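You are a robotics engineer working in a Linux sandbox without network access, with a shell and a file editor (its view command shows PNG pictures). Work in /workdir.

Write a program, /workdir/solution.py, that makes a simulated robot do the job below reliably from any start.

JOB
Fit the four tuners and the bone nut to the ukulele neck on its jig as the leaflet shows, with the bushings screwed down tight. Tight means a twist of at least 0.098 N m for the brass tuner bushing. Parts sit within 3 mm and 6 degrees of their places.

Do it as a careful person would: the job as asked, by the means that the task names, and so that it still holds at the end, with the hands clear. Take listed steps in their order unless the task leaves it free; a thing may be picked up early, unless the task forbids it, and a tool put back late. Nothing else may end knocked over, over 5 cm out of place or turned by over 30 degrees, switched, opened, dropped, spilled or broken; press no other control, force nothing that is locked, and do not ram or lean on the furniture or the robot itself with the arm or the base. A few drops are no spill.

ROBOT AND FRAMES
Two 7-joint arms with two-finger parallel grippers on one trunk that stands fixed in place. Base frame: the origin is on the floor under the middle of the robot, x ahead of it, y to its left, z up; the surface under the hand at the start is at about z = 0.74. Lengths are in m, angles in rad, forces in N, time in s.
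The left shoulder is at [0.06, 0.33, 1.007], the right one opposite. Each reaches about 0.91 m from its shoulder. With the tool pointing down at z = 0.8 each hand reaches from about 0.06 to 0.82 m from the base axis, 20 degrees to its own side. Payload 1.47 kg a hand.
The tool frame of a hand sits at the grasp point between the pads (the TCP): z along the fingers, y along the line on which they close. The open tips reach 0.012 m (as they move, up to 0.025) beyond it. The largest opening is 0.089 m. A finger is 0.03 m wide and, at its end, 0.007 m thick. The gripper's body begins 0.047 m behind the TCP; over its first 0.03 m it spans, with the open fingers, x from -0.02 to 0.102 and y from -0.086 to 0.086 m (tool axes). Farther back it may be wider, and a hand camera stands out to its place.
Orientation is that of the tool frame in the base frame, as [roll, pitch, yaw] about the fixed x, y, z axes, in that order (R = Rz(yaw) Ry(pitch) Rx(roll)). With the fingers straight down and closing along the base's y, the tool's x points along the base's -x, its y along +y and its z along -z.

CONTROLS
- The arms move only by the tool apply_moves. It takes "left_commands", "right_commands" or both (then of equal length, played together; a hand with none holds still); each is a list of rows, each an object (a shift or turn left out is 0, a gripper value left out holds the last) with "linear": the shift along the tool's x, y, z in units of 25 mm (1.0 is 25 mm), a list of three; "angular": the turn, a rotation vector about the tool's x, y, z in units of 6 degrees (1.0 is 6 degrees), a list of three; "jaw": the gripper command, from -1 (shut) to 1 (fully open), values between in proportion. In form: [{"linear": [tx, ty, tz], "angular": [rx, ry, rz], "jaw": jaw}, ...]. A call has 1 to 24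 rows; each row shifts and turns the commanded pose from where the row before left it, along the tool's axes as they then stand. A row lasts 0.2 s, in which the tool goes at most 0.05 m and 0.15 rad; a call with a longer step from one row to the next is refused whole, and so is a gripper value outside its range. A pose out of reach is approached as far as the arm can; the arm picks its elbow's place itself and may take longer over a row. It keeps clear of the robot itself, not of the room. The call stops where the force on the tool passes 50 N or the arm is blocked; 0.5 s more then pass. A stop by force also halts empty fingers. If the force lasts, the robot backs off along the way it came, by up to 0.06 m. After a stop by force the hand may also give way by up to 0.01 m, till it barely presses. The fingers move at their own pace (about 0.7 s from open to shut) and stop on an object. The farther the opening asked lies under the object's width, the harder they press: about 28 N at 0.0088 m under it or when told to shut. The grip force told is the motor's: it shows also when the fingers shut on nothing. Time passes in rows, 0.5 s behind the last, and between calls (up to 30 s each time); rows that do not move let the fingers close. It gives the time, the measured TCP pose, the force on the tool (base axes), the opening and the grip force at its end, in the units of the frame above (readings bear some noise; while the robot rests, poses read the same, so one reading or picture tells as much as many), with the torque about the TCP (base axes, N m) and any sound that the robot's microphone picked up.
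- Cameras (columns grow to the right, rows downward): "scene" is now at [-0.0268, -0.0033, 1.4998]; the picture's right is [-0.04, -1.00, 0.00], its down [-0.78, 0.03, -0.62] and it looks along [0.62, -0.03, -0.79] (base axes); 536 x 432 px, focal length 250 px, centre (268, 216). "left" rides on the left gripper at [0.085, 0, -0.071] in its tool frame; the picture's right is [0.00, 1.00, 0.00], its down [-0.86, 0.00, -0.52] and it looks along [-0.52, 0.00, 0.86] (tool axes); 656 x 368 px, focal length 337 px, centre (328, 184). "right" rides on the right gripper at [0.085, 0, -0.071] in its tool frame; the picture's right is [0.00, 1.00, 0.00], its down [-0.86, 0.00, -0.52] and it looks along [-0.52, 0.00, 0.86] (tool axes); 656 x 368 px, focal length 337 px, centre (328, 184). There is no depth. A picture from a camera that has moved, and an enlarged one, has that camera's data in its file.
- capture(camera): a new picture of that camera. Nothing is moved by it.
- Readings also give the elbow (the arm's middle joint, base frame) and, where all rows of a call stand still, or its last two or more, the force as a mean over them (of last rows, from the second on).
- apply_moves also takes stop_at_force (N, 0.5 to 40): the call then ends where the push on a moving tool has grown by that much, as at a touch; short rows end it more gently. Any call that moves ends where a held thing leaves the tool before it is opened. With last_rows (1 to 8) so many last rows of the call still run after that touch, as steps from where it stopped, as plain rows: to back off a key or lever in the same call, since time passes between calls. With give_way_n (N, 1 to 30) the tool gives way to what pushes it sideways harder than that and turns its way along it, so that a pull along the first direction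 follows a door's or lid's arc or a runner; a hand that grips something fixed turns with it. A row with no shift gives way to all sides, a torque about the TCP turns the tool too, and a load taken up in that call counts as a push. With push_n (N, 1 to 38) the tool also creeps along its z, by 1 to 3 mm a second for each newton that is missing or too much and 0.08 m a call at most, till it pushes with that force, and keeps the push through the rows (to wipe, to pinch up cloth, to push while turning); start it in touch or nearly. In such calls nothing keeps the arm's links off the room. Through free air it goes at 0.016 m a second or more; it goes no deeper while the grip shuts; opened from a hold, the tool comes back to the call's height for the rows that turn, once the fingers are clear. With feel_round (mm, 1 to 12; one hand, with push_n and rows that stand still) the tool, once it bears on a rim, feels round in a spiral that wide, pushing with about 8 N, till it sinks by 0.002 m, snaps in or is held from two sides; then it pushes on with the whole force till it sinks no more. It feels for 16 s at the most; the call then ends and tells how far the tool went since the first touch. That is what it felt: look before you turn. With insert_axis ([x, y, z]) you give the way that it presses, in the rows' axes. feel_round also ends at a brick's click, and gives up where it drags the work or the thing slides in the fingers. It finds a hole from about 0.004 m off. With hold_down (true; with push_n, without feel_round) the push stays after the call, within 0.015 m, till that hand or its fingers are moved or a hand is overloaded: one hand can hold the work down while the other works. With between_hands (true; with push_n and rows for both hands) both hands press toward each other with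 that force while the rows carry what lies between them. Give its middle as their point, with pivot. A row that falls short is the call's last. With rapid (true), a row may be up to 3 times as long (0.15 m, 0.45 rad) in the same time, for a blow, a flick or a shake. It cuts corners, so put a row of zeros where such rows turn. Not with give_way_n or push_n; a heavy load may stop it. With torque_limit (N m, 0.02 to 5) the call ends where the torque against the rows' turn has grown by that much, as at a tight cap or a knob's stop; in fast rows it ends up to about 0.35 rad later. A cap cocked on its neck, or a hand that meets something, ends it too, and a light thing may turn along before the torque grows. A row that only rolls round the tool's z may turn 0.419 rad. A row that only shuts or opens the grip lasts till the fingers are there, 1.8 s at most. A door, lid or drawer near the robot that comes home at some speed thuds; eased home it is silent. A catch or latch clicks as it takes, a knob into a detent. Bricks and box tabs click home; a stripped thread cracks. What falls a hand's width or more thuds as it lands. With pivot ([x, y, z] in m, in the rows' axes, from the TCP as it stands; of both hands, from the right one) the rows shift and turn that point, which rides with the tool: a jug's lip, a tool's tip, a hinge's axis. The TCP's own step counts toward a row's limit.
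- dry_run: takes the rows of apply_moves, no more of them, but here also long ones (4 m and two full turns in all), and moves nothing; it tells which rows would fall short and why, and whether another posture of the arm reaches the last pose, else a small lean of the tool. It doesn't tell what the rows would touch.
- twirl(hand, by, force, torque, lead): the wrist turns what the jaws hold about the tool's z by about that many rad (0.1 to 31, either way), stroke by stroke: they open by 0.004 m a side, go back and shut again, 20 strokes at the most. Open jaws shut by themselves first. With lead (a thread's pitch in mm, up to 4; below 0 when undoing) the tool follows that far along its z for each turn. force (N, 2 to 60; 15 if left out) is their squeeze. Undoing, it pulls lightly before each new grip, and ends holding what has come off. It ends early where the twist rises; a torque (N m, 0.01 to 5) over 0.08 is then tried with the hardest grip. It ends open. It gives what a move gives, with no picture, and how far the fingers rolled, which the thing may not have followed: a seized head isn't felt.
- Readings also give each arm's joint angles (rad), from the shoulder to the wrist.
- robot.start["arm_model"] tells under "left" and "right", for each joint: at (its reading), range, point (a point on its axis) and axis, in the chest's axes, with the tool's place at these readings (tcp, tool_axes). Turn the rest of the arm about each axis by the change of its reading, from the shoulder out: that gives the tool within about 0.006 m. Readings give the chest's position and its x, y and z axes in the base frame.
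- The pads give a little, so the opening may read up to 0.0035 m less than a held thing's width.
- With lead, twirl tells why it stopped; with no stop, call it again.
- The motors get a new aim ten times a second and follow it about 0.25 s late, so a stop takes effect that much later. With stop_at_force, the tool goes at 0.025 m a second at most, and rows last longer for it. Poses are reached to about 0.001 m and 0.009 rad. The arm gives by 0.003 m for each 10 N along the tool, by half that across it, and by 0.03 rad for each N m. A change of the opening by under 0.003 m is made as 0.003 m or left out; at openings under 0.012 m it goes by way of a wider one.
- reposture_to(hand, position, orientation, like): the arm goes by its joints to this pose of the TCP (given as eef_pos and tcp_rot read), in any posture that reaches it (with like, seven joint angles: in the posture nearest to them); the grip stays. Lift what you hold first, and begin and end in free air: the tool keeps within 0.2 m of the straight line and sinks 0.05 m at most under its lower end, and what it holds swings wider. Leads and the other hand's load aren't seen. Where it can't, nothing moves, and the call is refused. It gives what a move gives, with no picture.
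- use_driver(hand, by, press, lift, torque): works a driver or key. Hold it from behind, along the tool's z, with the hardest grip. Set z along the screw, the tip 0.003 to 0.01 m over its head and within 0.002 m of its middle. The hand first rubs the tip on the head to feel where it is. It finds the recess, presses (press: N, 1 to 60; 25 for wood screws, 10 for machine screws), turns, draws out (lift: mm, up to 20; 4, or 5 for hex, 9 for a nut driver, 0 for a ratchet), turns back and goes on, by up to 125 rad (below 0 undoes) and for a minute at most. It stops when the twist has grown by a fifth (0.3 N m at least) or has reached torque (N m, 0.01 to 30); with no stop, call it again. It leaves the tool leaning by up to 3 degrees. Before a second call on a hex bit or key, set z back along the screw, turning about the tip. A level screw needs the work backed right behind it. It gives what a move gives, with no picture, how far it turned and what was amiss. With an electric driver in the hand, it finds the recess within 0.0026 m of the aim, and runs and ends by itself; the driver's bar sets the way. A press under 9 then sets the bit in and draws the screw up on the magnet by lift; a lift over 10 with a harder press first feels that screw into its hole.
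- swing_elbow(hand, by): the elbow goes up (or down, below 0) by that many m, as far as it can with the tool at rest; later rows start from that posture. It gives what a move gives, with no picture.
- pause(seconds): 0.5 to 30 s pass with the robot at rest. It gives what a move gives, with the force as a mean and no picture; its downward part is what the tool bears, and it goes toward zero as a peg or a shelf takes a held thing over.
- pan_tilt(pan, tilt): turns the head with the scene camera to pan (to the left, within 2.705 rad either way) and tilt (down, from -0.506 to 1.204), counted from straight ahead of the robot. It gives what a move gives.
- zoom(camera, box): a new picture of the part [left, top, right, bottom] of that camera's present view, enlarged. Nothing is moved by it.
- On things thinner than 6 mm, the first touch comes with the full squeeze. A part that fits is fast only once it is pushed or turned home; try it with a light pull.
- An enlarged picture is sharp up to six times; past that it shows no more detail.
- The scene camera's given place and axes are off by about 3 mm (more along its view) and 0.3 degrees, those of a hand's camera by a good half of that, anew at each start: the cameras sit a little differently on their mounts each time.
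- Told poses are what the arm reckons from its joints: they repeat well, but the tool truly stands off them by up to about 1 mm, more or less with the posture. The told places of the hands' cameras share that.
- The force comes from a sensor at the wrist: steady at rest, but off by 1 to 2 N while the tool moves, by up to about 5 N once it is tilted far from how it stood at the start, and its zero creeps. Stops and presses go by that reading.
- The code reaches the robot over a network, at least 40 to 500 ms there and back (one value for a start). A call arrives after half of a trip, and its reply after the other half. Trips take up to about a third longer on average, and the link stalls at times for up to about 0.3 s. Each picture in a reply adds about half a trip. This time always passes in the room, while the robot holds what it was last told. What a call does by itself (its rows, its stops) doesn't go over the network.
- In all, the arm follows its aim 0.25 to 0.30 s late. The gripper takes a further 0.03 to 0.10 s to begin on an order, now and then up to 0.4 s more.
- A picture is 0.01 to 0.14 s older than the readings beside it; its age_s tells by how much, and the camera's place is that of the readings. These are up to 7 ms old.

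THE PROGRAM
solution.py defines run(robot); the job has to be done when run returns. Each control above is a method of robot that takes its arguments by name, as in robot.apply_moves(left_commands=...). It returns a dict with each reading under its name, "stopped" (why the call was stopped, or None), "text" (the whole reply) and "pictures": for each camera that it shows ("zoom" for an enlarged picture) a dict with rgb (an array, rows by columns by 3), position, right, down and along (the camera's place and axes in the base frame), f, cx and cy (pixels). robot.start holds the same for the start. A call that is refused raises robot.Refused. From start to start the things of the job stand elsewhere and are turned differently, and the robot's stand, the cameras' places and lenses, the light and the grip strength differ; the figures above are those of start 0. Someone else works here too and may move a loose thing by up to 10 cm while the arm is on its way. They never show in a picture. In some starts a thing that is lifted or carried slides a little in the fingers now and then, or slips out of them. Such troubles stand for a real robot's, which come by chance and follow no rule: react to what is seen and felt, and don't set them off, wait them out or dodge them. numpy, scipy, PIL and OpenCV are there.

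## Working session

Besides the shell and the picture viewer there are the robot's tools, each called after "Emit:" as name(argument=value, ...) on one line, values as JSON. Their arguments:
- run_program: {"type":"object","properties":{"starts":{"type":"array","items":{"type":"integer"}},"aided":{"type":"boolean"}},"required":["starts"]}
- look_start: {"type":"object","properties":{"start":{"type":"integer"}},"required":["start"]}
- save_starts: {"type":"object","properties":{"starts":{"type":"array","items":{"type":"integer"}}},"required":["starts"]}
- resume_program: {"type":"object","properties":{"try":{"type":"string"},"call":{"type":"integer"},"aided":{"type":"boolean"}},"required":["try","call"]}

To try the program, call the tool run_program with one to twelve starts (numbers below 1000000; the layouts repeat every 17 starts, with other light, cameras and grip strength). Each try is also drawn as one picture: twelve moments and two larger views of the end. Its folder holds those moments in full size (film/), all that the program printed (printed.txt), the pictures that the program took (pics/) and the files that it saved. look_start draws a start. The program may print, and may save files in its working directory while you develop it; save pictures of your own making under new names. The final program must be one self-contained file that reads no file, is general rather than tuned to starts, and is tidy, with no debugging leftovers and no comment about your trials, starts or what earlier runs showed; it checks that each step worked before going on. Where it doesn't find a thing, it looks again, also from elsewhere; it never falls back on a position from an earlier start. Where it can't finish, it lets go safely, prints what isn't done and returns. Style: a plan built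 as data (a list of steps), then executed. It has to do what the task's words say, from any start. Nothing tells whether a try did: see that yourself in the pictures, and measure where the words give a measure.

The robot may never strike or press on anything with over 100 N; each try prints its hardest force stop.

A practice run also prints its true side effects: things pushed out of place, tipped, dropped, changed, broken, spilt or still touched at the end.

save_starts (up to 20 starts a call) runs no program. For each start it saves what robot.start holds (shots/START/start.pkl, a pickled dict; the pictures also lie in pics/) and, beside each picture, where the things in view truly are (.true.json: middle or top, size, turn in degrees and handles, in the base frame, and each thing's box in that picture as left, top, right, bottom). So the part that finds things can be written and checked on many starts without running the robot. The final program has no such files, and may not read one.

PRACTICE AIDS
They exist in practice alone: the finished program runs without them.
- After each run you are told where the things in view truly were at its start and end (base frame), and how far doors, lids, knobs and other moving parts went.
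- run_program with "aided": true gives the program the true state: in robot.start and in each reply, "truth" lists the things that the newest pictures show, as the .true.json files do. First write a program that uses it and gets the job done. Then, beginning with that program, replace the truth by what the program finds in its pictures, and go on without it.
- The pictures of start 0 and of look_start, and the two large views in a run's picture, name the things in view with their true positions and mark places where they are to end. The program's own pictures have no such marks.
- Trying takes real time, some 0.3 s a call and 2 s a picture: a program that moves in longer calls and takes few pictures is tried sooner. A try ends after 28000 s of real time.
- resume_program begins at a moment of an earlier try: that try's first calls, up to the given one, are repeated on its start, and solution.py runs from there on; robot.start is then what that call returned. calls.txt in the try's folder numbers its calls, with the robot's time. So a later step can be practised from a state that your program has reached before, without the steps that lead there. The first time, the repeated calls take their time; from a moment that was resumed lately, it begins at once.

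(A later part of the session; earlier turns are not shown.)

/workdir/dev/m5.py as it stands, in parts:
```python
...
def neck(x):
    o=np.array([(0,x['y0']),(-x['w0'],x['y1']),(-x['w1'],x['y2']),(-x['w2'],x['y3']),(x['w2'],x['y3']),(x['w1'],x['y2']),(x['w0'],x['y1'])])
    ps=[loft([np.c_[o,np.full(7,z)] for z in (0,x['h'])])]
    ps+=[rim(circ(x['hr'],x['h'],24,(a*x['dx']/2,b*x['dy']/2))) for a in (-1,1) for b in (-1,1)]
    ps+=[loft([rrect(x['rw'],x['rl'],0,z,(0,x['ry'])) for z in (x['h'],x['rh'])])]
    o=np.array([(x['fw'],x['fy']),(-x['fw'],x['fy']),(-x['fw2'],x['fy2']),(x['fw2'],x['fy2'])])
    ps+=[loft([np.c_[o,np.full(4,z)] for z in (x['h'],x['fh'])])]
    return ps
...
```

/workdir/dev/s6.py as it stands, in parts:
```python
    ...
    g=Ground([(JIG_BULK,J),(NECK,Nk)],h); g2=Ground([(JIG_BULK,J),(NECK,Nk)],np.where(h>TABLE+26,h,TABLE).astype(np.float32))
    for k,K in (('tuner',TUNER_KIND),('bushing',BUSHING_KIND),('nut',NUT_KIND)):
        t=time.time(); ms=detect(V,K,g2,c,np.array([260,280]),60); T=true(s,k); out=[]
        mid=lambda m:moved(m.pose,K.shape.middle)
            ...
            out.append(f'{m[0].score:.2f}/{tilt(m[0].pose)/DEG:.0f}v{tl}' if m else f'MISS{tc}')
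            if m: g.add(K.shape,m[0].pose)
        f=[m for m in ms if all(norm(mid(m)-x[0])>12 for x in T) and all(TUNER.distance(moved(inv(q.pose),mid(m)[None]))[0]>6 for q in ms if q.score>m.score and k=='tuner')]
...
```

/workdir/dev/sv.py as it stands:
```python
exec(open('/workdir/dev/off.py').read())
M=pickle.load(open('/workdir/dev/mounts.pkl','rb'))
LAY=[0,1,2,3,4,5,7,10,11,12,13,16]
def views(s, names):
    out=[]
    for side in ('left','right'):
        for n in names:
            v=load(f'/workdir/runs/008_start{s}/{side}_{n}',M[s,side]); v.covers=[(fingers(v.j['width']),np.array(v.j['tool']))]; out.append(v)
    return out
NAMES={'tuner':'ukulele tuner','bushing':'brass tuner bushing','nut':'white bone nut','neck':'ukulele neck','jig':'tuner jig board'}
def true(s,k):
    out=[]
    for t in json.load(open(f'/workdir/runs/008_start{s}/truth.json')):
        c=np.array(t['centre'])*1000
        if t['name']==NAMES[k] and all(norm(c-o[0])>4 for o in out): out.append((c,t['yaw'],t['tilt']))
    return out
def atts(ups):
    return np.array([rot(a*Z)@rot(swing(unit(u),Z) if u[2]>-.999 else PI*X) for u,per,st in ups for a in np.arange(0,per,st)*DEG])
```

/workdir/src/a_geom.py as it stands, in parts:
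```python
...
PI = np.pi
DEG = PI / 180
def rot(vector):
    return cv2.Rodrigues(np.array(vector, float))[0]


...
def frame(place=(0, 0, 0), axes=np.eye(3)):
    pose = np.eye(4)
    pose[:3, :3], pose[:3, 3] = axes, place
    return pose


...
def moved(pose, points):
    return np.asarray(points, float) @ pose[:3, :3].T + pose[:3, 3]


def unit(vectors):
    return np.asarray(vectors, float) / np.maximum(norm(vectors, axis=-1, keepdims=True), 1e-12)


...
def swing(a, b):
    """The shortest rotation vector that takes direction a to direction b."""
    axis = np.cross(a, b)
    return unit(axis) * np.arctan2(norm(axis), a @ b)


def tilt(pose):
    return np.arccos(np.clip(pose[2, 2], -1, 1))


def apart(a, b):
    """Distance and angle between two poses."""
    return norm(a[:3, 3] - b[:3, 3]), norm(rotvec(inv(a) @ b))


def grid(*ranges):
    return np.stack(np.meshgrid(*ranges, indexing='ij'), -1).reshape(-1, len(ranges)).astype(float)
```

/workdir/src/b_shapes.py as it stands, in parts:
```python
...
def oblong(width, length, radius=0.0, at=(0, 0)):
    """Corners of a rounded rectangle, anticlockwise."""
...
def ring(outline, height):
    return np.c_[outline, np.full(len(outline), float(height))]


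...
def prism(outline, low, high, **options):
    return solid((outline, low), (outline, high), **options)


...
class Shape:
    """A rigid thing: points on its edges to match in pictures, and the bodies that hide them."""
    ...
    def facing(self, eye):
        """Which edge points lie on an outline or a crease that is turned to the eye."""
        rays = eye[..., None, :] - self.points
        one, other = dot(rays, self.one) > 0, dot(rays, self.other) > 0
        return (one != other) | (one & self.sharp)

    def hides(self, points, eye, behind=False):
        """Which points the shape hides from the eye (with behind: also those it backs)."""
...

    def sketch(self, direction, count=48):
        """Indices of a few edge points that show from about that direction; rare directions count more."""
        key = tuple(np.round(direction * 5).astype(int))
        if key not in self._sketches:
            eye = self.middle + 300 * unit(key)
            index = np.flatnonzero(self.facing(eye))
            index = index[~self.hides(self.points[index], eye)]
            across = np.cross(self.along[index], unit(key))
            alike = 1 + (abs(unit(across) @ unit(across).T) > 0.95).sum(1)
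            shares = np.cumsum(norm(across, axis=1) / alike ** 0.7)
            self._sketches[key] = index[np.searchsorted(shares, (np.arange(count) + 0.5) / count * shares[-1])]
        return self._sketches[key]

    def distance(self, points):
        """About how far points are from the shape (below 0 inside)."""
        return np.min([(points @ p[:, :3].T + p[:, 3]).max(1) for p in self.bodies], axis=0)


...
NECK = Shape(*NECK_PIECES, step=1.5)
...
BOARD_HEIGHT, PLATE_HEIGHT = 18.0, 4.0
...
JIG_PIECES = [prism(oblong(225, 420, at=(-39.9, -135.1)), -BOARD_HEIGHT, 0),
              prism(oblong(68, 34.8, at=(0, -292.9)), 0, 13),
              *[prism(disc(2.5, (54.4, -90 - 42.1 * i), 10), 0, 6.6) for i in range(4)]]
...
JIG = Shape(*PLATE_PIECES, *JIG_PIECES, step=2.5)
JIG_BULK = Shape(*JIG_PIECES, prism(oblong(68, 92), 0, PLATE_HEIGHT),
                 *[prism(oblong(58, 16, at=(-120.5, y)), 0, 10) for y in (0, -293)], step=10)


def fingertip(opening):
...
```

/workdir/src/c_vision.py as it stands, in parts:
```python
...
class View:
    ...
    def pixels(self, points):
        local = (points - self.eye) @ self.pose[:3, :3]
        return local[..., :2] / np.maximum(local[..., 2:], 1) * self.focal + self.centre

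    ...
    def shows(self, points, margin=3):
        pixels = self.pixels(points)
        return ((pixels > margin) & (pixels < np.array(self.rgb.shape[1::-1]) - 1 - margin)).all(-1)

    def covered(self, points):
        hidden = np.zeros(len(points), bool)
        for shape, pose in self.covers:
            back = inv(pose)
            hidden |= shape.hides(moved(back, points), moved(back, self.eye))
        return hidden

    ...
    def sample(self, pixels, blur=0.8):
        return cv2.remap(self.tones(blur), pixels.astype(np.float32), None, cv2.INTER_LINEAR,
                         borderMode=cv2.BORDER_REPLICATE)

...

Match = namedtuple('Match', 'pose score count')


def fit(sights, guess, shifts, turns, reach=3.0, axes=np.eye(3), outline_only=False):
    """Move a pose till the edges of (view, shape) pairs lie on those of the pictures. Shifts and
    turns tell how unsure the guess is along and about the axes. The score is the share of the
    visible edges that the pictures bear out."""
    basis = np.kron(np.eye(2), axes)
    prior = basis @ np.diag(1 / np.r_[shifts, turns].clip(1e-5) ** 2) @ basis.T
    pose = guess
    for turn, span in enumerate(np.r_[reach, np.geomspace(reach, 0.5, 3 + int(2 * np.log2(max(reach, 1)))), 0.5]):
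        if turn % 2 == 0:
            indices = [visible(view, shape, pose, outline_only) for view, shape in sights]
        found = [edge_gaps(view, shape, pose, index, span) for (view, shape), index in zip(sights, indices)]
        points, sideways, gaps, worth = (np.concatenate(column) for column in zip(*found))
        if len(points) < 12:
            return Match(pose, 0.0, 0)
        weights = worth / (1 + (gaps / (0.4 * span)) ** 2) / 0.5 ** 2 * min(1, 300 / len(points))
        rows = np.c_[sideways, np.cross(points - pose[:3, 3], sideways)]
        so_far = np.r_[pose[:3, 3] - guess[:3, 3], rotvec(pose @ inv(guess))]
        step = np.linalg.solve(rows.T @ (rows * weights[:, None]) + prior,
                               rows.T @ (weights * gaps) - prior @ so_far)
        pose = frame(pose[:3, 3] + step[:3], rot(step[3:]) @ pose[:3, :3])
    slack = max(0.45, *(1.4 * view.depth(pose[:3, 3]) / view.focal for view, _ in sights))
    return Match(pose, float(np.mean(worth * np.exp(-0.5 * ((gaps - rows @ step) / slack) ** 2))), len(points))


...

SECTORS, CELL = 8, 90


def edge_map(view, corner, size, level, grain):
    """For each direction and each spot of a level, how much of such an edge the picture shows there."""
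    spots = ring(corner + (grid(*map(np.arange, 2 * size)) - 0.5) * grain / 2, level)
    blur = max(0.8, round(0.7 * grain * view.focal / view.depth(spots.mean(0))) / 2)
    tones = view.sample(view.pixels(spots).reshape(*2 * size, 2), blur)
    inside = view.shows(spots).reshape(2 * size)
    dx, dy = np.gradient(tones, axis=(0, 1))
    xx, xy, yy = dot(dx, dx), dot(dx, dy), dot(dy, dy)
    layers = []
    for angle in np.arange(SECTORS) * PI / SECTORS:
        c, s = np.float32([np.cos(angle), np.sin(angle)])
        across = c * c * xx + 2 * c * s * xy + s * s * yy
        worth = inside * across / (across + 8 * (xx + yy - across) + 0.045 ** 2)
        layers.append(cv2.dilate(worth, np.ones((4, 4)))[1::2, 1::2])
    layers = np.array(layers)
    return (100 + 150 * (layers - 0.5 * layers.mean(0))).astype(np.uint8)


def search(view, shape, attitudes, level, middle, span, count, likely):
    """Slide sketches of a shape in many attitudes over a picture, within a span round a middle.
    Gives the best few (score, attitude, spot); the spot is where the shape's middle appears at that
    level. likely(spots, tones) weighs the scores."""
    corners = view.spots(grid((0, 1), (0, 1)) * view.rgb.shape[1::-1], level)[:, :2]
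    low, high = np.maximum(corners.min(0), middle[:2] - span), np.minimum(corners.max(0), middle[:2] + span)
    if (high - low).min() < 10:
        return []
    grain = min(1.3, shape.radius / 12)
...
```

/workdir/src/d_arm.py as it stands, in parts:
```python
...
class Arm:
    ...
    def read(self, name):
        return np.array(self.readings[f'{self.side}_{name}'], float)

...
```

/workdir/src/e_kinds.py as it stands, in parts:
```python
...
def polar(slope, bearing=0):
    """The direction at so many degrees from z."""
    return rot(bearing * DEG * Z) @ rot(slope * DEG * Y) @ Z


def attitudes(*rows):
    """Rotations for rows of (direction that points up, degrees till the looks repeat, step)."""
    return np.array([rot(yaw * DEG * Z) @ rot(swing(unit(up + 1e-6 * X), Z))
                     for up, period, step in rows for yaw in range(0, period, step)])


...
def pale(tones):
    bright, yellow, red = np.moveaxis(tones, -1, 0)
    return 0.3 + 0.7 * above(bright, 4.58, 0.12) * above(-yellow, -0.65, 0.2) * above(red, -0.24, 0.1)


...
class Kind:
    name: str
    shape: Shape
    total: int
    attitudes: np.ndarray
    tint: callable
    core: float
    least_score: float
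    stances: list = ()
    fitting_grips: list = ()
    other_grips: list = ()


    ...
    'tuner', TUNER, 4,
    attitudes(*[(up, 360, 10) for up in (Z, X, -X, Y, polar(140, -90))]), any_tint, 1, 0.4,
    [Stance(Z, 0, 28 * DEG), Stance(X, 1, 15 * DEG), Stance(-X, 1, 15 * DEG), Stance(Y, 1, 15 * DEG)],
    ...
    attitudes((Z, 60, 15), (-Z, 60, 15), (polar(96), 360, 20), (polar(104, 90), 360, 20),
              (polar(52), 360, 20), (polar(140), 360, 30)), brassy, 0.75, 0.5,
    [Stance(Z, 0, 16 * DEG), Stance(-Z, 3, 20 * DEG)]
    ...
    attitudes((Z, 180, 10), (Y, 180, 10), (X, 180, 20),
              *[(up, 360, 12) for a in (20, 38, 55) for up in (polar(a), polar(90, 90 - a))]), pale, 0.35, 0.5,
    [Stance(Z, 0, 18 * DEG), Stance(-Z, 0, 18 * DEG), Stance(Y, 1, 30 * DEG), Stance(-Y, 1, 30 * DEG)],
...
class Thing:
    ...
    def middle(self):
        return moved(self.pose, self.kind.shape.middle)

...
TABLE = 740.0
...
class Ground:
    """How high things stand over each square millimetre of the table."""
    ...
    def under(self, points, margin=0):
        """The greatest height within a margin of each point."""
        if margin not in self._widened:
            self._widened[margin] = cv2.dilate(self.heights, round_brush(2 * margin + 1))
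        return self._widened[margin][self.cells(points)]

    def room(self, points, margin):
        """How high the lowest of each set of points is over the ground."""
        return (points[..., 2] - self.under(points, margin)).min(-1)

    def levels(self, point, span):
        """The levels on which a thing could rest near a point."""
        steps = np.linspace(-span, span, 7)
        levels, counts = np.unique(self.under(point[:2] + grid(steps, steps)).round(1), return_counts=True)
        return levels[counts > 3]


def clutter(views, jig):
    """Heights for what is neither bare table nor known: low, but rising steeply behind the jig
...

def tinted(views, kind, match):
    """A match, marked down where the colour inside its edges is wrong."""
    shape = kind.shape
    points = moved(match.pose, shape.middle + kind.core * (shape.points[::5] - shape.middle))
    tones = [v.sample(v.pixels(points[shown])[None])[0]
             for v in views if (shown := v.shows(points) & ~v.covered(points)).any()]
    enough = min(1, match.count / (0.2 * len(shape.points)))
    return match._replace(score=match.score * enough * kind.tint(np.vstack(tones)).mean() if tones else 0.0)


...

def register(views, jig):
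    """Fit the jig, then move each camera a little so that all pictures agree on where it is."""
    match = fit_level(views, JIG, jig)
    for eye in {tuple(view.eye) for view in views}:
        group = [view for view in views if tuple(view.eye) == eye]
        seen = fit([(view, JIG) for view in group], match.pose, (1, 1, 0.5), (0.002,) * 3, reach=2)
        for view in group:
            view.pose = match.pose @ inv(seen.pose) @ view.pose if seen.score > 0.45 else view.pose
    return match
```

View /workdir/v/a.png

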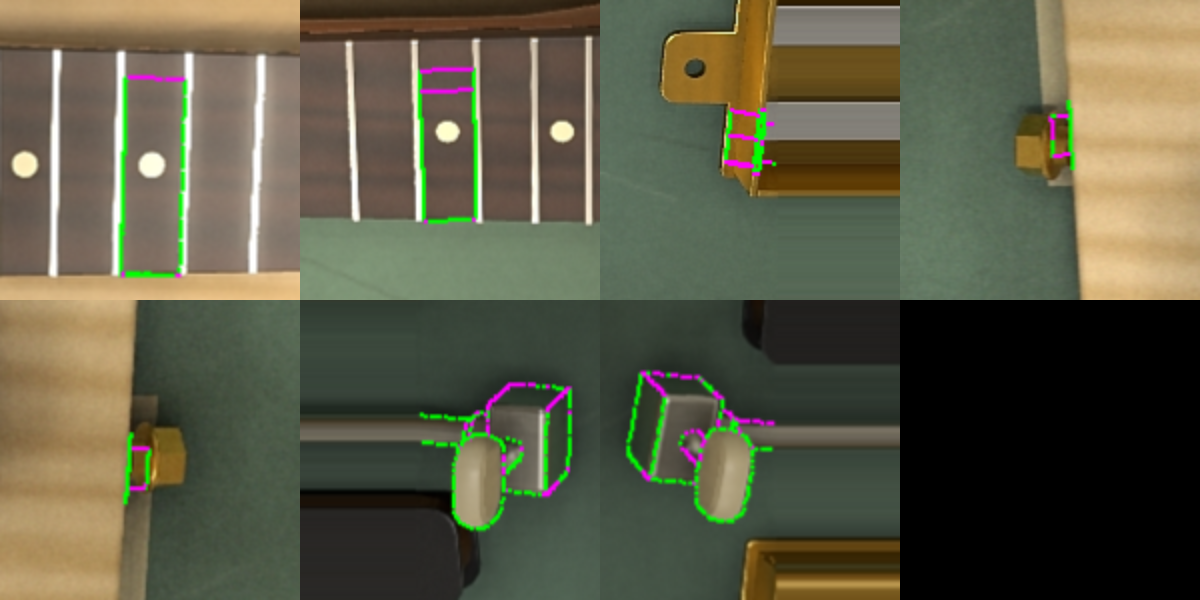

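```bash
cd /workdir && python3 - <<'E'
s=open('src/b_shapes.py').read()
old=s[s.index("    def sketch(self"):s.index("    def distance(self")]
new='''    def sketch(self, direction, count=24):
        """Indices of a few edge points that show from about that direction: one row along the
        main run of the edges, one across it."""
        key = tuple(np.round(direction * 5).astype(int))
        if key not in self._sketches:
            eye = self.middle + 300 * unit(key)
            index = np.flatnonzero(self.facing(eye))
            index = index[~self.hides(self.points[index], eye)]
            across = np.cross(self.along[index], unit(key))
            shares = (across @ np.linalg.svd(across, full_matrices=False)[2][:2].T) ** 4
            self._sketches[key] = index[[np.searchsorted(s, (np.arange(count) + 0.5) / count * s[-1])
                                         for s in shares.cumsum(0).T]]
        return self._sketches[key]

'''
s=s.replace(old,new)
s=s.replace('''JIG_BULK = Shape(*JIG_PIECES, prism(oblong(68, 92), 0, PLATE_HEIGHT),
''','''JIG_BULK = Shape(*JIG_PIECES,
                 *[prism(oblong(w, 92, at=(x, 0)), 0, PLATE_HEIGHT) for x, w in [(-30.5, 7), (0, 16), (30.5, 7)]],
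                 *[prism(oblong(68, w, at=(0, y)), 0, PLATE_HEIGHT) for y, w in [(-40, 12), (0, 25), (40, 12)]],
''')
open('src/b_shapes.py','w').write(s)
s=open('src/c_vision.py').read()
s=s.replace('''    return Match(pose, float(np.mean(worth * np.exp(-0.5 * ((gaps - rows @ step) / slack) ** 2))), len(points))
''','''    borne = worth * np.exp(-0.5 * ((gaps - rows @ step) / slack) ** 2)
    shares = (sideways @ np.array([np.cos(DIRECTIONS), np.sin(DIRECTIONS), 0 * DIRECTIONS])) ** 4
    worst = (borne @ shares / (shares.sum(0) + 1)).min()
    return Match(pose, float(borne.mean() + worst) / 2, len(points))
''')
s=s.replace('''visible edges that the pictures bear out."""''','''visible edges that the pictures bear out, in all and in the worst direction."""''')
s=s.replace("Match = namedtuple('Match', 'pose score count')","Match = namedtuple('Match', 'pose score count')\nDIRECTIONS = np.arange(8) * PI / 8")
s=s.replace("SECTORS, CELL = 8, 90\n\n\n","").replace("for angle in np.arange(SECTORS) * PI / SECTORS:","for angle in DIRECTIONS:")
a=s.index("def search(")
s=s[:a]+'''def search(view, shape, groups, level, middle, span, count, likely):
    """Slide sketches of a shape over a picture, within a span round a middle. Gives the best few
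    (score, attitude, spot) of each group of attitudes; the spot is where the shape's middle
    appears at that level. likely(spots, tones) weighs the scores."""
    corners = view.spots(grid((0, 1), (0, 1)) * view.rgb.shape[1::-1], level)[:, :2]
    low, high = np.maximum(corners.min(0), middle[:2] - span), np.minimum(corners.max(0), middle[:2] + span)
    if (high - low).min() < 10:
        return []
    grain = min(1.3, shape.radius / 12)
    cells = np.ceil((high - low) / 90).astype(int)
    side = np.ceil((high - low) / grain / cells).astype(int)
    margin = int(1.8 * shape.radius / grain)
    layers = edge_map(view, low - margin * grain, cells * side + 2 * margin, level, grain)
    windows = sliding_window_view(layers, side, axis=(1, 2))
    spots = ring(low + grid(*map(np.arange, cells * side)) * grain, level).reshape(*cells * side, 3)
    weights = cv2.blur(likely(spots, view.sample(view.pixels(spots))), (5, 5))
    hits = []
    for attitudes in groups:
        scores, which = np.zeros(cells * side), np.zeros(cells * side, int)
        onward = attitudes.transpose(0, 2, 1)[:, None]
        for first in grid(*map(np.arange, cells)).astype(int) * side:
            centre = spots[tuple(first + side // 2)]
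            index = np.array([shape.sketch(d) for d in unit(view.eye - centre) @ attitudes])
            rays = centre - view.eye + (shape.points[index] - shape.middle) @ onward
            normals = np.cross(rays, shape.along[index] @ onward)
            sectors = np.round(np.arctan2(normals[..., 1], normals[..., 0]) / DIRECTIONS[1]).astype(int) % 8
            offsets = (view.eye + rays * (level - view.eye[2]) / rays[..., 2:] - centre)[..., :2] / grain
            places = np.round(offsets).clip(-margin, margin).astype(int) + margin + first
            halves = np.array([windows[s, p[..., 0], p[..., 1]].sum(1, np.uint16) for s, p in zip(sectors, places)])
            sums = halves[:, 0] + halves[:, 1] + 2 * halves.min(1)
            cell = tuple(map(slice, first, first + side))
            scores[cell], which[cell] = sums.max(0) / (4 * index.shape[2]) - 100, sums.argmax(0)
        scores *= weights
        peaks = np.argwhere(scores == ndimage.maximum_filter(scores, 5))
        best = sorted(map(tuple, peaks), key=lambda peak: -scores[peak])[:count]
        hits += [(scores[peak], attitudes[which[peak]], spots[peak]) for peak in best]
    return hits
'''
open('src/c_vision.py','w').write(s)
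s=open('src/e_kinds.py').read()
s=s.replace('''    """Rotations for rows of (direction that points up, degrees till the looks repeat, step)."""
    return np.array([rot(yaw * DEG * Z) @ rot(swing(unit(up + 1e-6 * X), Z))
                     for up, period, step in rows for yaw in range(0, period, step)])''','''    """Groups of rotations for rows of (direction that points up, degrees till the looks repeat, step)."""
    return [np.array([rot(yaw * DEG * Z) @ rot(swing(unit(up + 1e-6 * X), Z)) for yaw in range(0, period, step)])
            for up, period, step in rows]''').replace("attitudes: np.ndarray","attitudes: list")
a=s.index("def tinted("); b=s.index("def register")
s=s[:a]+'''def judge(views, kind, match, ground):
    """A match, marked down where little of the thing shows, where its colour is wrong, and where
    it would float or be buried."""
    shape = kind.shape
    core = moved(match.pose, shape.middle + kind.core * (shape.points[::5] - shape.middle))
    tones = [v.sample(v.pixels(core[shown])[None])[0] for v in views if (shown := v.shows(core) & ~v.covered(core)).any()]
    if not tones:
        return match._replace(score=0.0)
    points = moved(match.pose, shape.points)
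    buried = np.mean(points[:, 2] < ground.under(points) - 3)
    resting = np.interp(buried, (0.1, 0.4), (1, 0.3)) * np.interp(ground.room(points, 3), (2.5, 6), (1, 0.5))
    enough = min(1, match.count / (0.2 * len(points)))
    return match._replace(score=float(match.score * enough * resting * kind.tint(np.vstack(tones)).mean()))


def detect(views, kind, ground, middle, span, tries):
    """Things of a kind that the pictures show near a place, as matches, the best first."""
    shape = kind.shape

    def likely(spots, tones):
        return kind.tint(tones) * (ground.under(spots) < TABLE + 70)

    def guesses(view, attitude, spot):
        rise = -((shape.points - shape.middle) @ attitude[2]).min()
        for level in ground.levels(spot, 12 + 0.3 * shape.radius):
            centre = view.spots(view.pixels(spot[None]), level + rise)[0]
            pose = frame(centre - attitude @ shape.middle, attitude)
            points = moved(pose, shape.points)
            if np.mean(points[:, 2] < ground.under(points) - 3) < 0.3 and ground.room(points, 3) < 3:
                yield centre, pose

    hits = [(score, view, attitude, spot) for view in views for score, attitude, spot
            in search(view, shape, kind.attitudes, TABLE + 20, middle, span, 6, likely)]
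    matches, tried = [], []
    for _, *hit in sorted(hits, key=lambda hit: -hit[0]):
        for centre, pose in guesses(*hit):
            best = max([m.score for m in matches if shape.distance(moved(inv(m.pose), [centre]))[0] < 2], default=0)
            again = any(np.less(apart(pose, other), (2.5, 0.3)).all() for other in tried)
            if best < 1.3 * kind.least_score and not again:
                near = [v for v in views if v.shows(centre, -20)]
                match = fit([(v, shape) for v in near], pose, (3, 3, 1), (0.1, 0.1, 0.3))
                matches.append(judge(near, kind, match, ground))
                tried.append(pose)
        if len(tried) >= tries:
            break
    return sorted(matches, key=lambda m: -m.score)


'''+s[b:]
s=s.replace("any_tint, 1, 0.4,","any_tint, 1, 0.36,").replace("brassy, 0.75, 0.5,","brassy, 0.75, 0.45,").replace("pale, 0.35, 0.5,","pale, 0.45, 0.45,")
open('src/e_kinds.py','w').write(s)
E
sed -i 's/280\]),60)/280]),80)/' dev/s6.py
(python3 dev/s6.py v/a.png 0 1 2 3 4 5 > /tmp/a.txt 2>&1 & python3 dev/s6.py v/b.png 7 10 11 12 13 16 > /tmp/b.txt 2>&1; wait); cat /tmp/a.txt /tmp/b.txt | sed 's/\.0\b//g' | paste - - - - | sed 's/  */ /g'
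```

```text
0	 tuner 0.52/0v0 0.39/0v0 0.53/1v0 0.53/88v90 false [(0.38, [-131, 35, 5])] 12	 bushing 0.61/2v0 0.64/1v0 0.44/1v0 0.66/0v0 false [(0.39, [-98, -274, -9])] 11.8	 nut 0.61/1v0 false [(0.44, [-80, -70, 39])] 7.3
1	 tuner 0.54/0v0 0.53/0v0 0.57/0v0 0.55/0v0 false [(0.43, [-18, 14, 24])] 12.5	 bushing 0.69/176v180 0.60/2v0 0.74/2v0 0.69/0v0 false [(0.38, [-96, -270, -8])] 12.2	 nut 0.63/1v0 false [(0.51, [-83, -54, 35])] 7.5
2	 tuner 0.49/0v0 0.60/0v0 0.55/0v0 0.47/1v0 false [(0.37, [-16, -76, 24])] 9.8	 bushing 0.65/2v0 0.68/2v0 0.60/1v0 0.72/2v0 false [(0.43, [-95, -272, -9])] 9.7	 nut 0.58/1v0 false [(0.56, [-83, -96, 35])] 8.8
3	 tuner 0.47/0v0 0.55/0v0 0.55/0v0 0.58/0v0 false [(0.42, [-188, -16, 5])] 10.9	 bushing 0.61/1v0 0.63/3v0 0.72/3v0 0.66/1v0 false [(0.4, [59, -182, 22])] 11.9	 nut 0.52/6v0 false [(0.49, [-74, -96, 43])] 8
4	 tuner 0.52/0v0 0.50/1v0 0.54/0v0 0.51/0v0 false [(0.39, [-145, 12, 6])] 10.8	 bushing 0.70/1v0 0.61/2v0 0.50/102v104 0.48/99v96 false [(0.3, [-52, -271, -9])] 10.4	 nut 0.63/1v0 false [(0.45, [-79, -82, 40])] 7.5
5	 tuner 0.46/1v0 0.53/0v0 0.51/0v0 0.46/0v0 false [(0.37, [-16, -52, 23])] 10.8	 bushing 0.70/1v0 0.62/1v0 0.64/3v0 0.48/94v96 false [(0.34, [-96, -270, -9])] 12.6	 nut MISS[ 707. -205. 758.] false [(0.52, [-74, -83, 44])] 7.9
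7	 tuner 0.49/1v0 0.57/1v0 0.57/1v0 0.47/90v90 false [(0.43, [-17, -61, 24])] 10.6	 bushing 0.67/2v0 0.71/2v0 0.70/1v0 0.68/2v0 false [(0.44, [62, -181, 22])] 13.4	 nut MISS[ 647. -313. 755.] false [(0.45, [127, 222, 32])] 10.5
10	 tuner 0.53/0v0 0.61/0v0 0.51/1v0 0.58/0v0 false [(0.44, [-12, -59, 24])] 10.2	 bushing 0.50/3v0 0.67/2v0 0.56/2v0 0.64/3v0 false [(0.39, [-100, -275, -9])] 13.4	 nut MISS[ 579. -260. 755.] false [(0.42, [-80, -69, 40])] 8.3
11	 tuner 0.49/0v0 0.53/1v0 0.41/1v0 0.49/0v0 false [(0.4, [-128, -17, 5])] 9	 bushing 0.48/2v0 0.65/1v0 0.60/0v0 0.68/3v0 false [(0.52, [-6, 273, -9])] 9.3	 nut 0.58/7v0 false [(0.47, [-79, -83, 40])] 8.6
12	 tuner 0.44/0v0 0.48/1v0 0.49/0v0 0.44/89v90 false [(0.39, [-171, 38, 6])] 11.9	 bushing 0.56/0v0 0.52/3v0 0.64/1v0 0.60/178v180 false [(0.34, [-101, -275, -9])] 12.1	 nut 0.57/2v0 false [(0.54, [-80, -95, 40])] 8.5
13	 tuner 0.56/0v0 0.50/0v0 0.55/0v0 0.54/88v90 false [(0.42, [-14, -67, 24])] 10.2	 bushing 0.70/2v0 0.62/0v0 0.67/2v0 0.62/1v0 false [(0.34, [-95, -270, -7])] 11.5	 nut 0.69/90v90 false [(0.51, [-84, -94, 35])] 7
16	 tuner 0.44/0v0 0.49/1v0 0.54/0v0 0.51/0v0 false [(0.39, [-18, 14, 24])] 9.5	 bushing 0.62/178v180 0.53/1v0 0.57/1v0 0.68/1v0 false [(0.38, [-97, -274, -9])] 12.1	 nut 0.56/9v0 false [(0.51, [-79, -95, 40])] 7.4
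```

```bash
cd /workdir && cat > dev/s8.py <<'E'
exec(open('/workdir/dev/sv.py').read())
K=NUT_KIND
for s in (5,7,10):
    V=views(s,[f's{i}' for i in range(6)]); c=true(s,'jig')[0][0]; J=register(V,frame(c+(40,135.5,3))).pose; Nk=J@frame((-119.8,0,10))
    for v in V: v.covers+=[(JIG_BULK,J),(NECK,Nk)]
    h=clutter(V,J); g=Ground([(JIG_BULK,J),(NECK,Nk)],np.where(h>TABLE+26,h,TABLE).astype(np.float32)); tc=true(s,'nut')[0][0]
    H=sorted([(sc,v,a,p) for v in V for sc,a,p in search(v,K.shape,K.attitudes,760,c,np.array([260,280]),6,lambda sp,t:K.tint(t)*(g.under(sp)<810))],key=lambda h:-h[0])
    print([(i,round(h[0]),round(tilt(frame(axes=h[2]))/DEG)) for i,h in enumerate(H) if norm(np.cross(unit(h[3]-h[1].eye),tc-h[1].eye))<4][:6])
    print([(round(h[0]),*(h[3]-c)[:2].round().astype(int).tolist()) for h in H[:100:4]])
    print([(round(m.score,2),round(tilt(m.pose)/DEG)) for m in detect(V,K,g,tc,np.array([20,20]),10)])
E
python3 dev/s8.py
```

```text
[(123, 67, 55), (127, 66, 55), (439, 51, 90), (595, 42, 38)]
[(96, -96, -47), (89, -97, -77), (85, -92, -77), (84, -97, -63), (81, -93, -39), (81, -80, -3), (81, -94, -21), (79, -81, -48), (79, -72, -32), (78, -93, -22), (77, 170, 182), (77, -97, -15), (75, -96, -21), (75, 12, 77), (74, -94, -37), (74, -27, -61), (73, -93, -94), (72, 179, 185), (72, -93, -54), (72, -66, -92), (71, -23, -58), (71, -93, -20), (71, 172, -210), (70, -93, -54), (70, -94, -85)]
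[(0.27, 77), (0.25, 93), (0.17, 54), (0.15, 87), (0.15, 93), (0.15, 85), (0.12, 90), (0.11, 85), (0.11, 93), (0.1, 88)]
[(55, 69, 90), (56, 68, 20), (76, 66, 20), (91, 65, 38), (95, 65, 38), (106, 64, 20)]
[(89, -95, -47), (79, -93, -55), (78, -91, -21), (77, -93, -39), (76, -70, -50), (76, -72, -63), (74, -81, -47), (73, -78, -12), (72, -89, -77), (71, -98, -47), (70, 127, 229), (69, -92, -53), (69, 197, -271), (69, -81, -68), (68, 70, -223), (67, -94, -20), (67, -94, -70), (67, -142, 178), (66, -95, -69), (66, 71, -223), (66, -168, -48), (66, -95, -55), (65, -91, -13), (65, -166, 12), (65, -88, -77)]
[(0.26, 18), (0.24, 22), (0.23, 19), (0.16, 4), (0.16, 54), (0.15, 93), (0.14, 36), (0.12, 59), (0.12, 103), (0.11, 40), (0.11, 7)]
[(89, 67, 38), (118, 65, 38), (392, 55, 20), (402, 55, 20)]
[(83, 61, 153), (81, -71, -47), (81, -92, -54), (81, -93, -21), (79, -132, -29), (78, 184, 186), (77, -92, -21), (76, 128, 233), (74, 182, -194), (74, -71, -80), (72, -73, -18), (72, 185, 200), (71, -140, -27), (70, -73, 0), (69, 181, -208), (69, 135, 239), (68, 59, 151), (68, -92, -54), (68, 46, -68), (67, 60, 120), (67, 113, 238), (67, 179, -193), (67, 100, 48), (66, -93, -21), (66, -92, -70)]
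[(0.63, 38), (0.34, 16), (0.3, 25), (0.29, 16), (0.29, 14), (0.27, 26), (0.26, 12), (0.23, 23), (0.13, 109), (0.09, 57)]
```

```bash
cd /workdir && python3 - <<'E'
s=open('src/e_kinds.py').read()
s=s.replace('''              *[(up, 360, 12) for a in (20, 38, 55) for up in (polar(a), polar(90, 90 - a))]),''','''              *[(up, 360, 10) for a in (16, 30, 43, 56) for up in (polar(a), polar(90, 90 - a))]),''')
s=s.replace('''        return kind.tint(tones) * (ground.under(spots) < TABLE + 70)
''','''        return kind.tint(tones) * np.interp(ground.under(spots, 12), TABLE + np.array([35, 45, 65, 70]), (1, 0.75, 0.75, 0))
''')
s=s.replace('''    enough = min(1, match.count / (0.2 * len(points)))
''','''    resting *= 0.75 if points[:, 2].min() > TABLE + 38 else 1
    enough = min(1, match.count / (0.2 * len(points)))
''')
s=s.replace("it would float or be buried.","it would float, be buried or perch on the neck.")
open('src/e_kinds.py','w').write(s)
E
sed -i "s/(('tuner',TUNER_KIND),('bushing',BUSHING_KIND),('nut',NUT_KIND))/[x for x in (('tuner',TUNER_KIND),('bushing',BUSHING_KIND),('nut',NUT_KIND)) if x[0] in __import__('os').environ.get('K','tuner bushing nut')]/" dev/s6.py
(K=nut python3 dev/s6.py v/a.png 0 1 2 3 4 5 > /tmp/a.txt 2>&1 & K=nut python3 dev/s6.py v/b.png 7 10 11 12 13 16 > /tmp/b.txt 2>&1; wait); cat /tmp/a.txt /tmp/b.txt | sed 's/\.0\b//g' | paste - - | sed 's/  */ /g'; python3 dev/s8.py | awk 'NR%3!=2'
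```

```text
0	 nut 0.61/1v0 false [(0.34, [-19, -77, 19])] 11.5
1	 nut 0.63/1v0 false [(0.5, [209, -277, -5])] 12.2
2	 nut 0.58/1v0 false [(0.34, [-19, 80, 21])] 10.4
3	 nut 0.52/6v0 false [(0.4, [-14, 78, 22])] 10.3
4	 nut 0.63/1v0 false [(0.39, [37, 34, 19])] 10.1
5	 nut 0.71/54v55 false [(0.36, [-73, -95, 44])] 9.2
7	 nut 0.67/33v33 false [(0.38, [-19, -80, 21])] 10.2
10	 nut MISS[ 579. -260. 755.] false [(0.38, [146, -271, -2])] 11.9
11	 nut 0.58/7v0 false [(0.39, [79, -86, 21])] 12.1
12	 nut 0.57/2v0 false [(0.35, [-130, 181, -8])] 10.3
13	 nut 0.68/91v90 false [(0.37, [43, -233, 1])] 9.7
16	 nut 0.57/1v0 false [(0.4, [-127, 179, 10])] 9.8
[(133, 69, 56), (239, 62, 56), (276, 59, 43), (321, 58, 90), (443, 54, 43), (537, 51, 90)]
[(0.71, 54), (0.22, 45), (0.17, 56), (0.14, 85), (0.12, 85), (0.11, 95), (0.11, 93), (0.1, 87), (0.1, 88), (0.06, 89)]
[(3, 82, 30), (30, 75, 30), (58, 71, 30), (87, 67, 16), (111, 66, 16), (130, 65, 90)]
[(0.67, 33), (0.22, 19), (0.19, 86), (0.16, 17), (0.14, 100), (0.13, 60), (0.12, 59), (0.11, 41), (0.11, 80), (0.09, 115)]
[(174, 65, 30), (449, 56, 30)]
[(0.63, 38), (0.34, 16), (0.3, 21), (0.29, 16), (0.29, 14), (0.26, 12), (0.26, 14), (0.16, 85), (0.11, 106), (0.1, 57)]
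```

```bash
cd /workdir && sed -i 's/return 0.3 + 0.7 \* above(bright, 4.58, 0.12)/return 0.4 + 0.6 * above(bright, 4.35, 0.2)/' src/e_kinds.py && sed -i 's/            if m: g.add(K.shape,m\[0\].pose)/            if m: g.add(K.shape,m[0].pose); g2=Ground([(K.shape,m[0].pose)],g2.heights)/' dev/s6.py
(python3 dev/s6.py v/a.png 0 1 2 3 4 5 > /tmp/a.txt 2>&1 & python3 dev/s6.py v/b.png 7 10 11 12 13 16 > /tmp/b.txt 2>&1; wait); cat /tmp/a.txt /tmp/b.txt | sed 's/\.0\b//g' | paste - - - - | sed 's/  */ /g; s/v0//g; s/false//g'
```

```text
0	 tuner 0.52/0 0.39/0 0.53/1 0.53/88v90  [(0.38, [-131, 35, 5])] 12.1	 bushing 0.61/2 0.64/1 0.44/1 0.66/0  [(0.39, [-98, -274, -9])] 13.7	 nut 0.65/1  [(0.35, [-80, -55, 38])] 10.3
1	 tuner 0.54/0 0.53/0 0.57/0 0.55/0  [(0.43, [-18, 14, 24])] 11	 bushing 0.69/176v180 0.60/2 0.74/2 0.69/0  [(0.38, [-96, -270, -8])] 13	 nut 0.64/1  [(0.39, [-73, -118, 45])] 8.2
2	 tuner 0.49/0 0.60/0 0.55/0 0.47/1  [(0.44, [-146, -16, 6])] 11	 bushing 0.65/2 0.68/2 0.60/1 0.72/2  [(0.62, [-7, 273, -9])] 12.5	 nut 0.62/1  [(0.37, [-74, -96, 40])] 9.5
3	 tuner 0.47/0 0.55/0 0.55/0 0.58/0  [(0.42, [-188, -16, 5])] 10.7	 bushing 0.61/1 0.63/3 0.72/3 0.66/1  [(0.4, [59, -182, 22])] 11.5	 nut 0.52/6  [(0.38, [-73, -96, 44])] 10.2
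4	 tuner 0.52/0 0.50/1 0.54/0 0.51/0  [(0.4, [-17, 14, 24])] 10.2	 bushing 0.70/1 0.61/2 0.50/102v104 0.48/99v96  [(0.3, [-52, -271, -9])] 10.6	 nut 0.63/1  [(0.37, [-129, 178, 14])] 8.7
5	 tuner 0.46/1 0.53/0 0.51/0 0.46/0  [(0.37, [-16, -52, 23])] 10.4	 bushing 0.70/1 0.62/1 0.64/3 0.48/94v96  [(0.34, [-96, -270, -9])] 11.1	 nut 0.71/54v55  [(0.4, [-73, -95, 44])] 11.5
7	 tuner 0.49/1 0.57/1 0.57/1 0.47/90v90  [(0.43, [-17, -61, 24])] 12.4	 bushing 0.67/2 0.71/2 0.70/1 0.68/2  [(0.44, [62, -181, 22])] 12.8	 nut 0.68/33v33  [(0.38, [-126, 177, 14])] 9.1
10	 tuner 0.53/0 0.61/0 0.51/1 0.58/0  [(0.44, [-12, -59, 24])] 12	 bushing 0.50/3 0.67/2 0.56/2 0.64/3  [(0.39, [-100, -275, -9])] 12.8	 nut 0.68/38v38  [(0.41, [-89, -70, 46])] 10
11	 tuner 0.49/0 0.53/1 0.41/1 0.49/0  [(0.4, [-128, -17, 5])] 11	 bushing 0.48/2 0.65/1 0.60/0 0.68/3  [(0.52, [-6, 273, -9])] 14.2	 nut 0.59/7  [(0.36, [-79, -56, 39])] 8.1
12	 tuner 0.44/0 0.48/1 0.49/0 0.44/89v90  [(0.39, [-171, 38, 6])] 11.6	 bushing 0.56/0 0.52/3 0.64/1 0.60/178v180  [(0.34, [-101, -275, -9])] 11.2	 nut 0.57/2  [(0.4, [-74, -83, 45])] 9.7
13	 tuner 0.56/0 0.50/0 0.55/0 0.54/88v90  [(0.43, [-170, -57, 5])] 11.8	 bushing 0.70/2 0.62/0 0.67/2 0.62/1  [(0.34, [-95, -270, -7])] 11.6	 nut 0.68/91v90  [(0.37, [-74, -119, 40])] 11.1
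16	 tuner 0.44/0 0.49/1 0.54/0 0.51/0  [(0.39, [-18, 14, 24])] 13.2	 bushing 0.62/178v180 0.53/1 0.57/1 0.68/1  [(0.38, [-97, -274, -9])] 11.7	 nut 0.58/0  [(0.4, [-127, 179, 10])] 8.9
```

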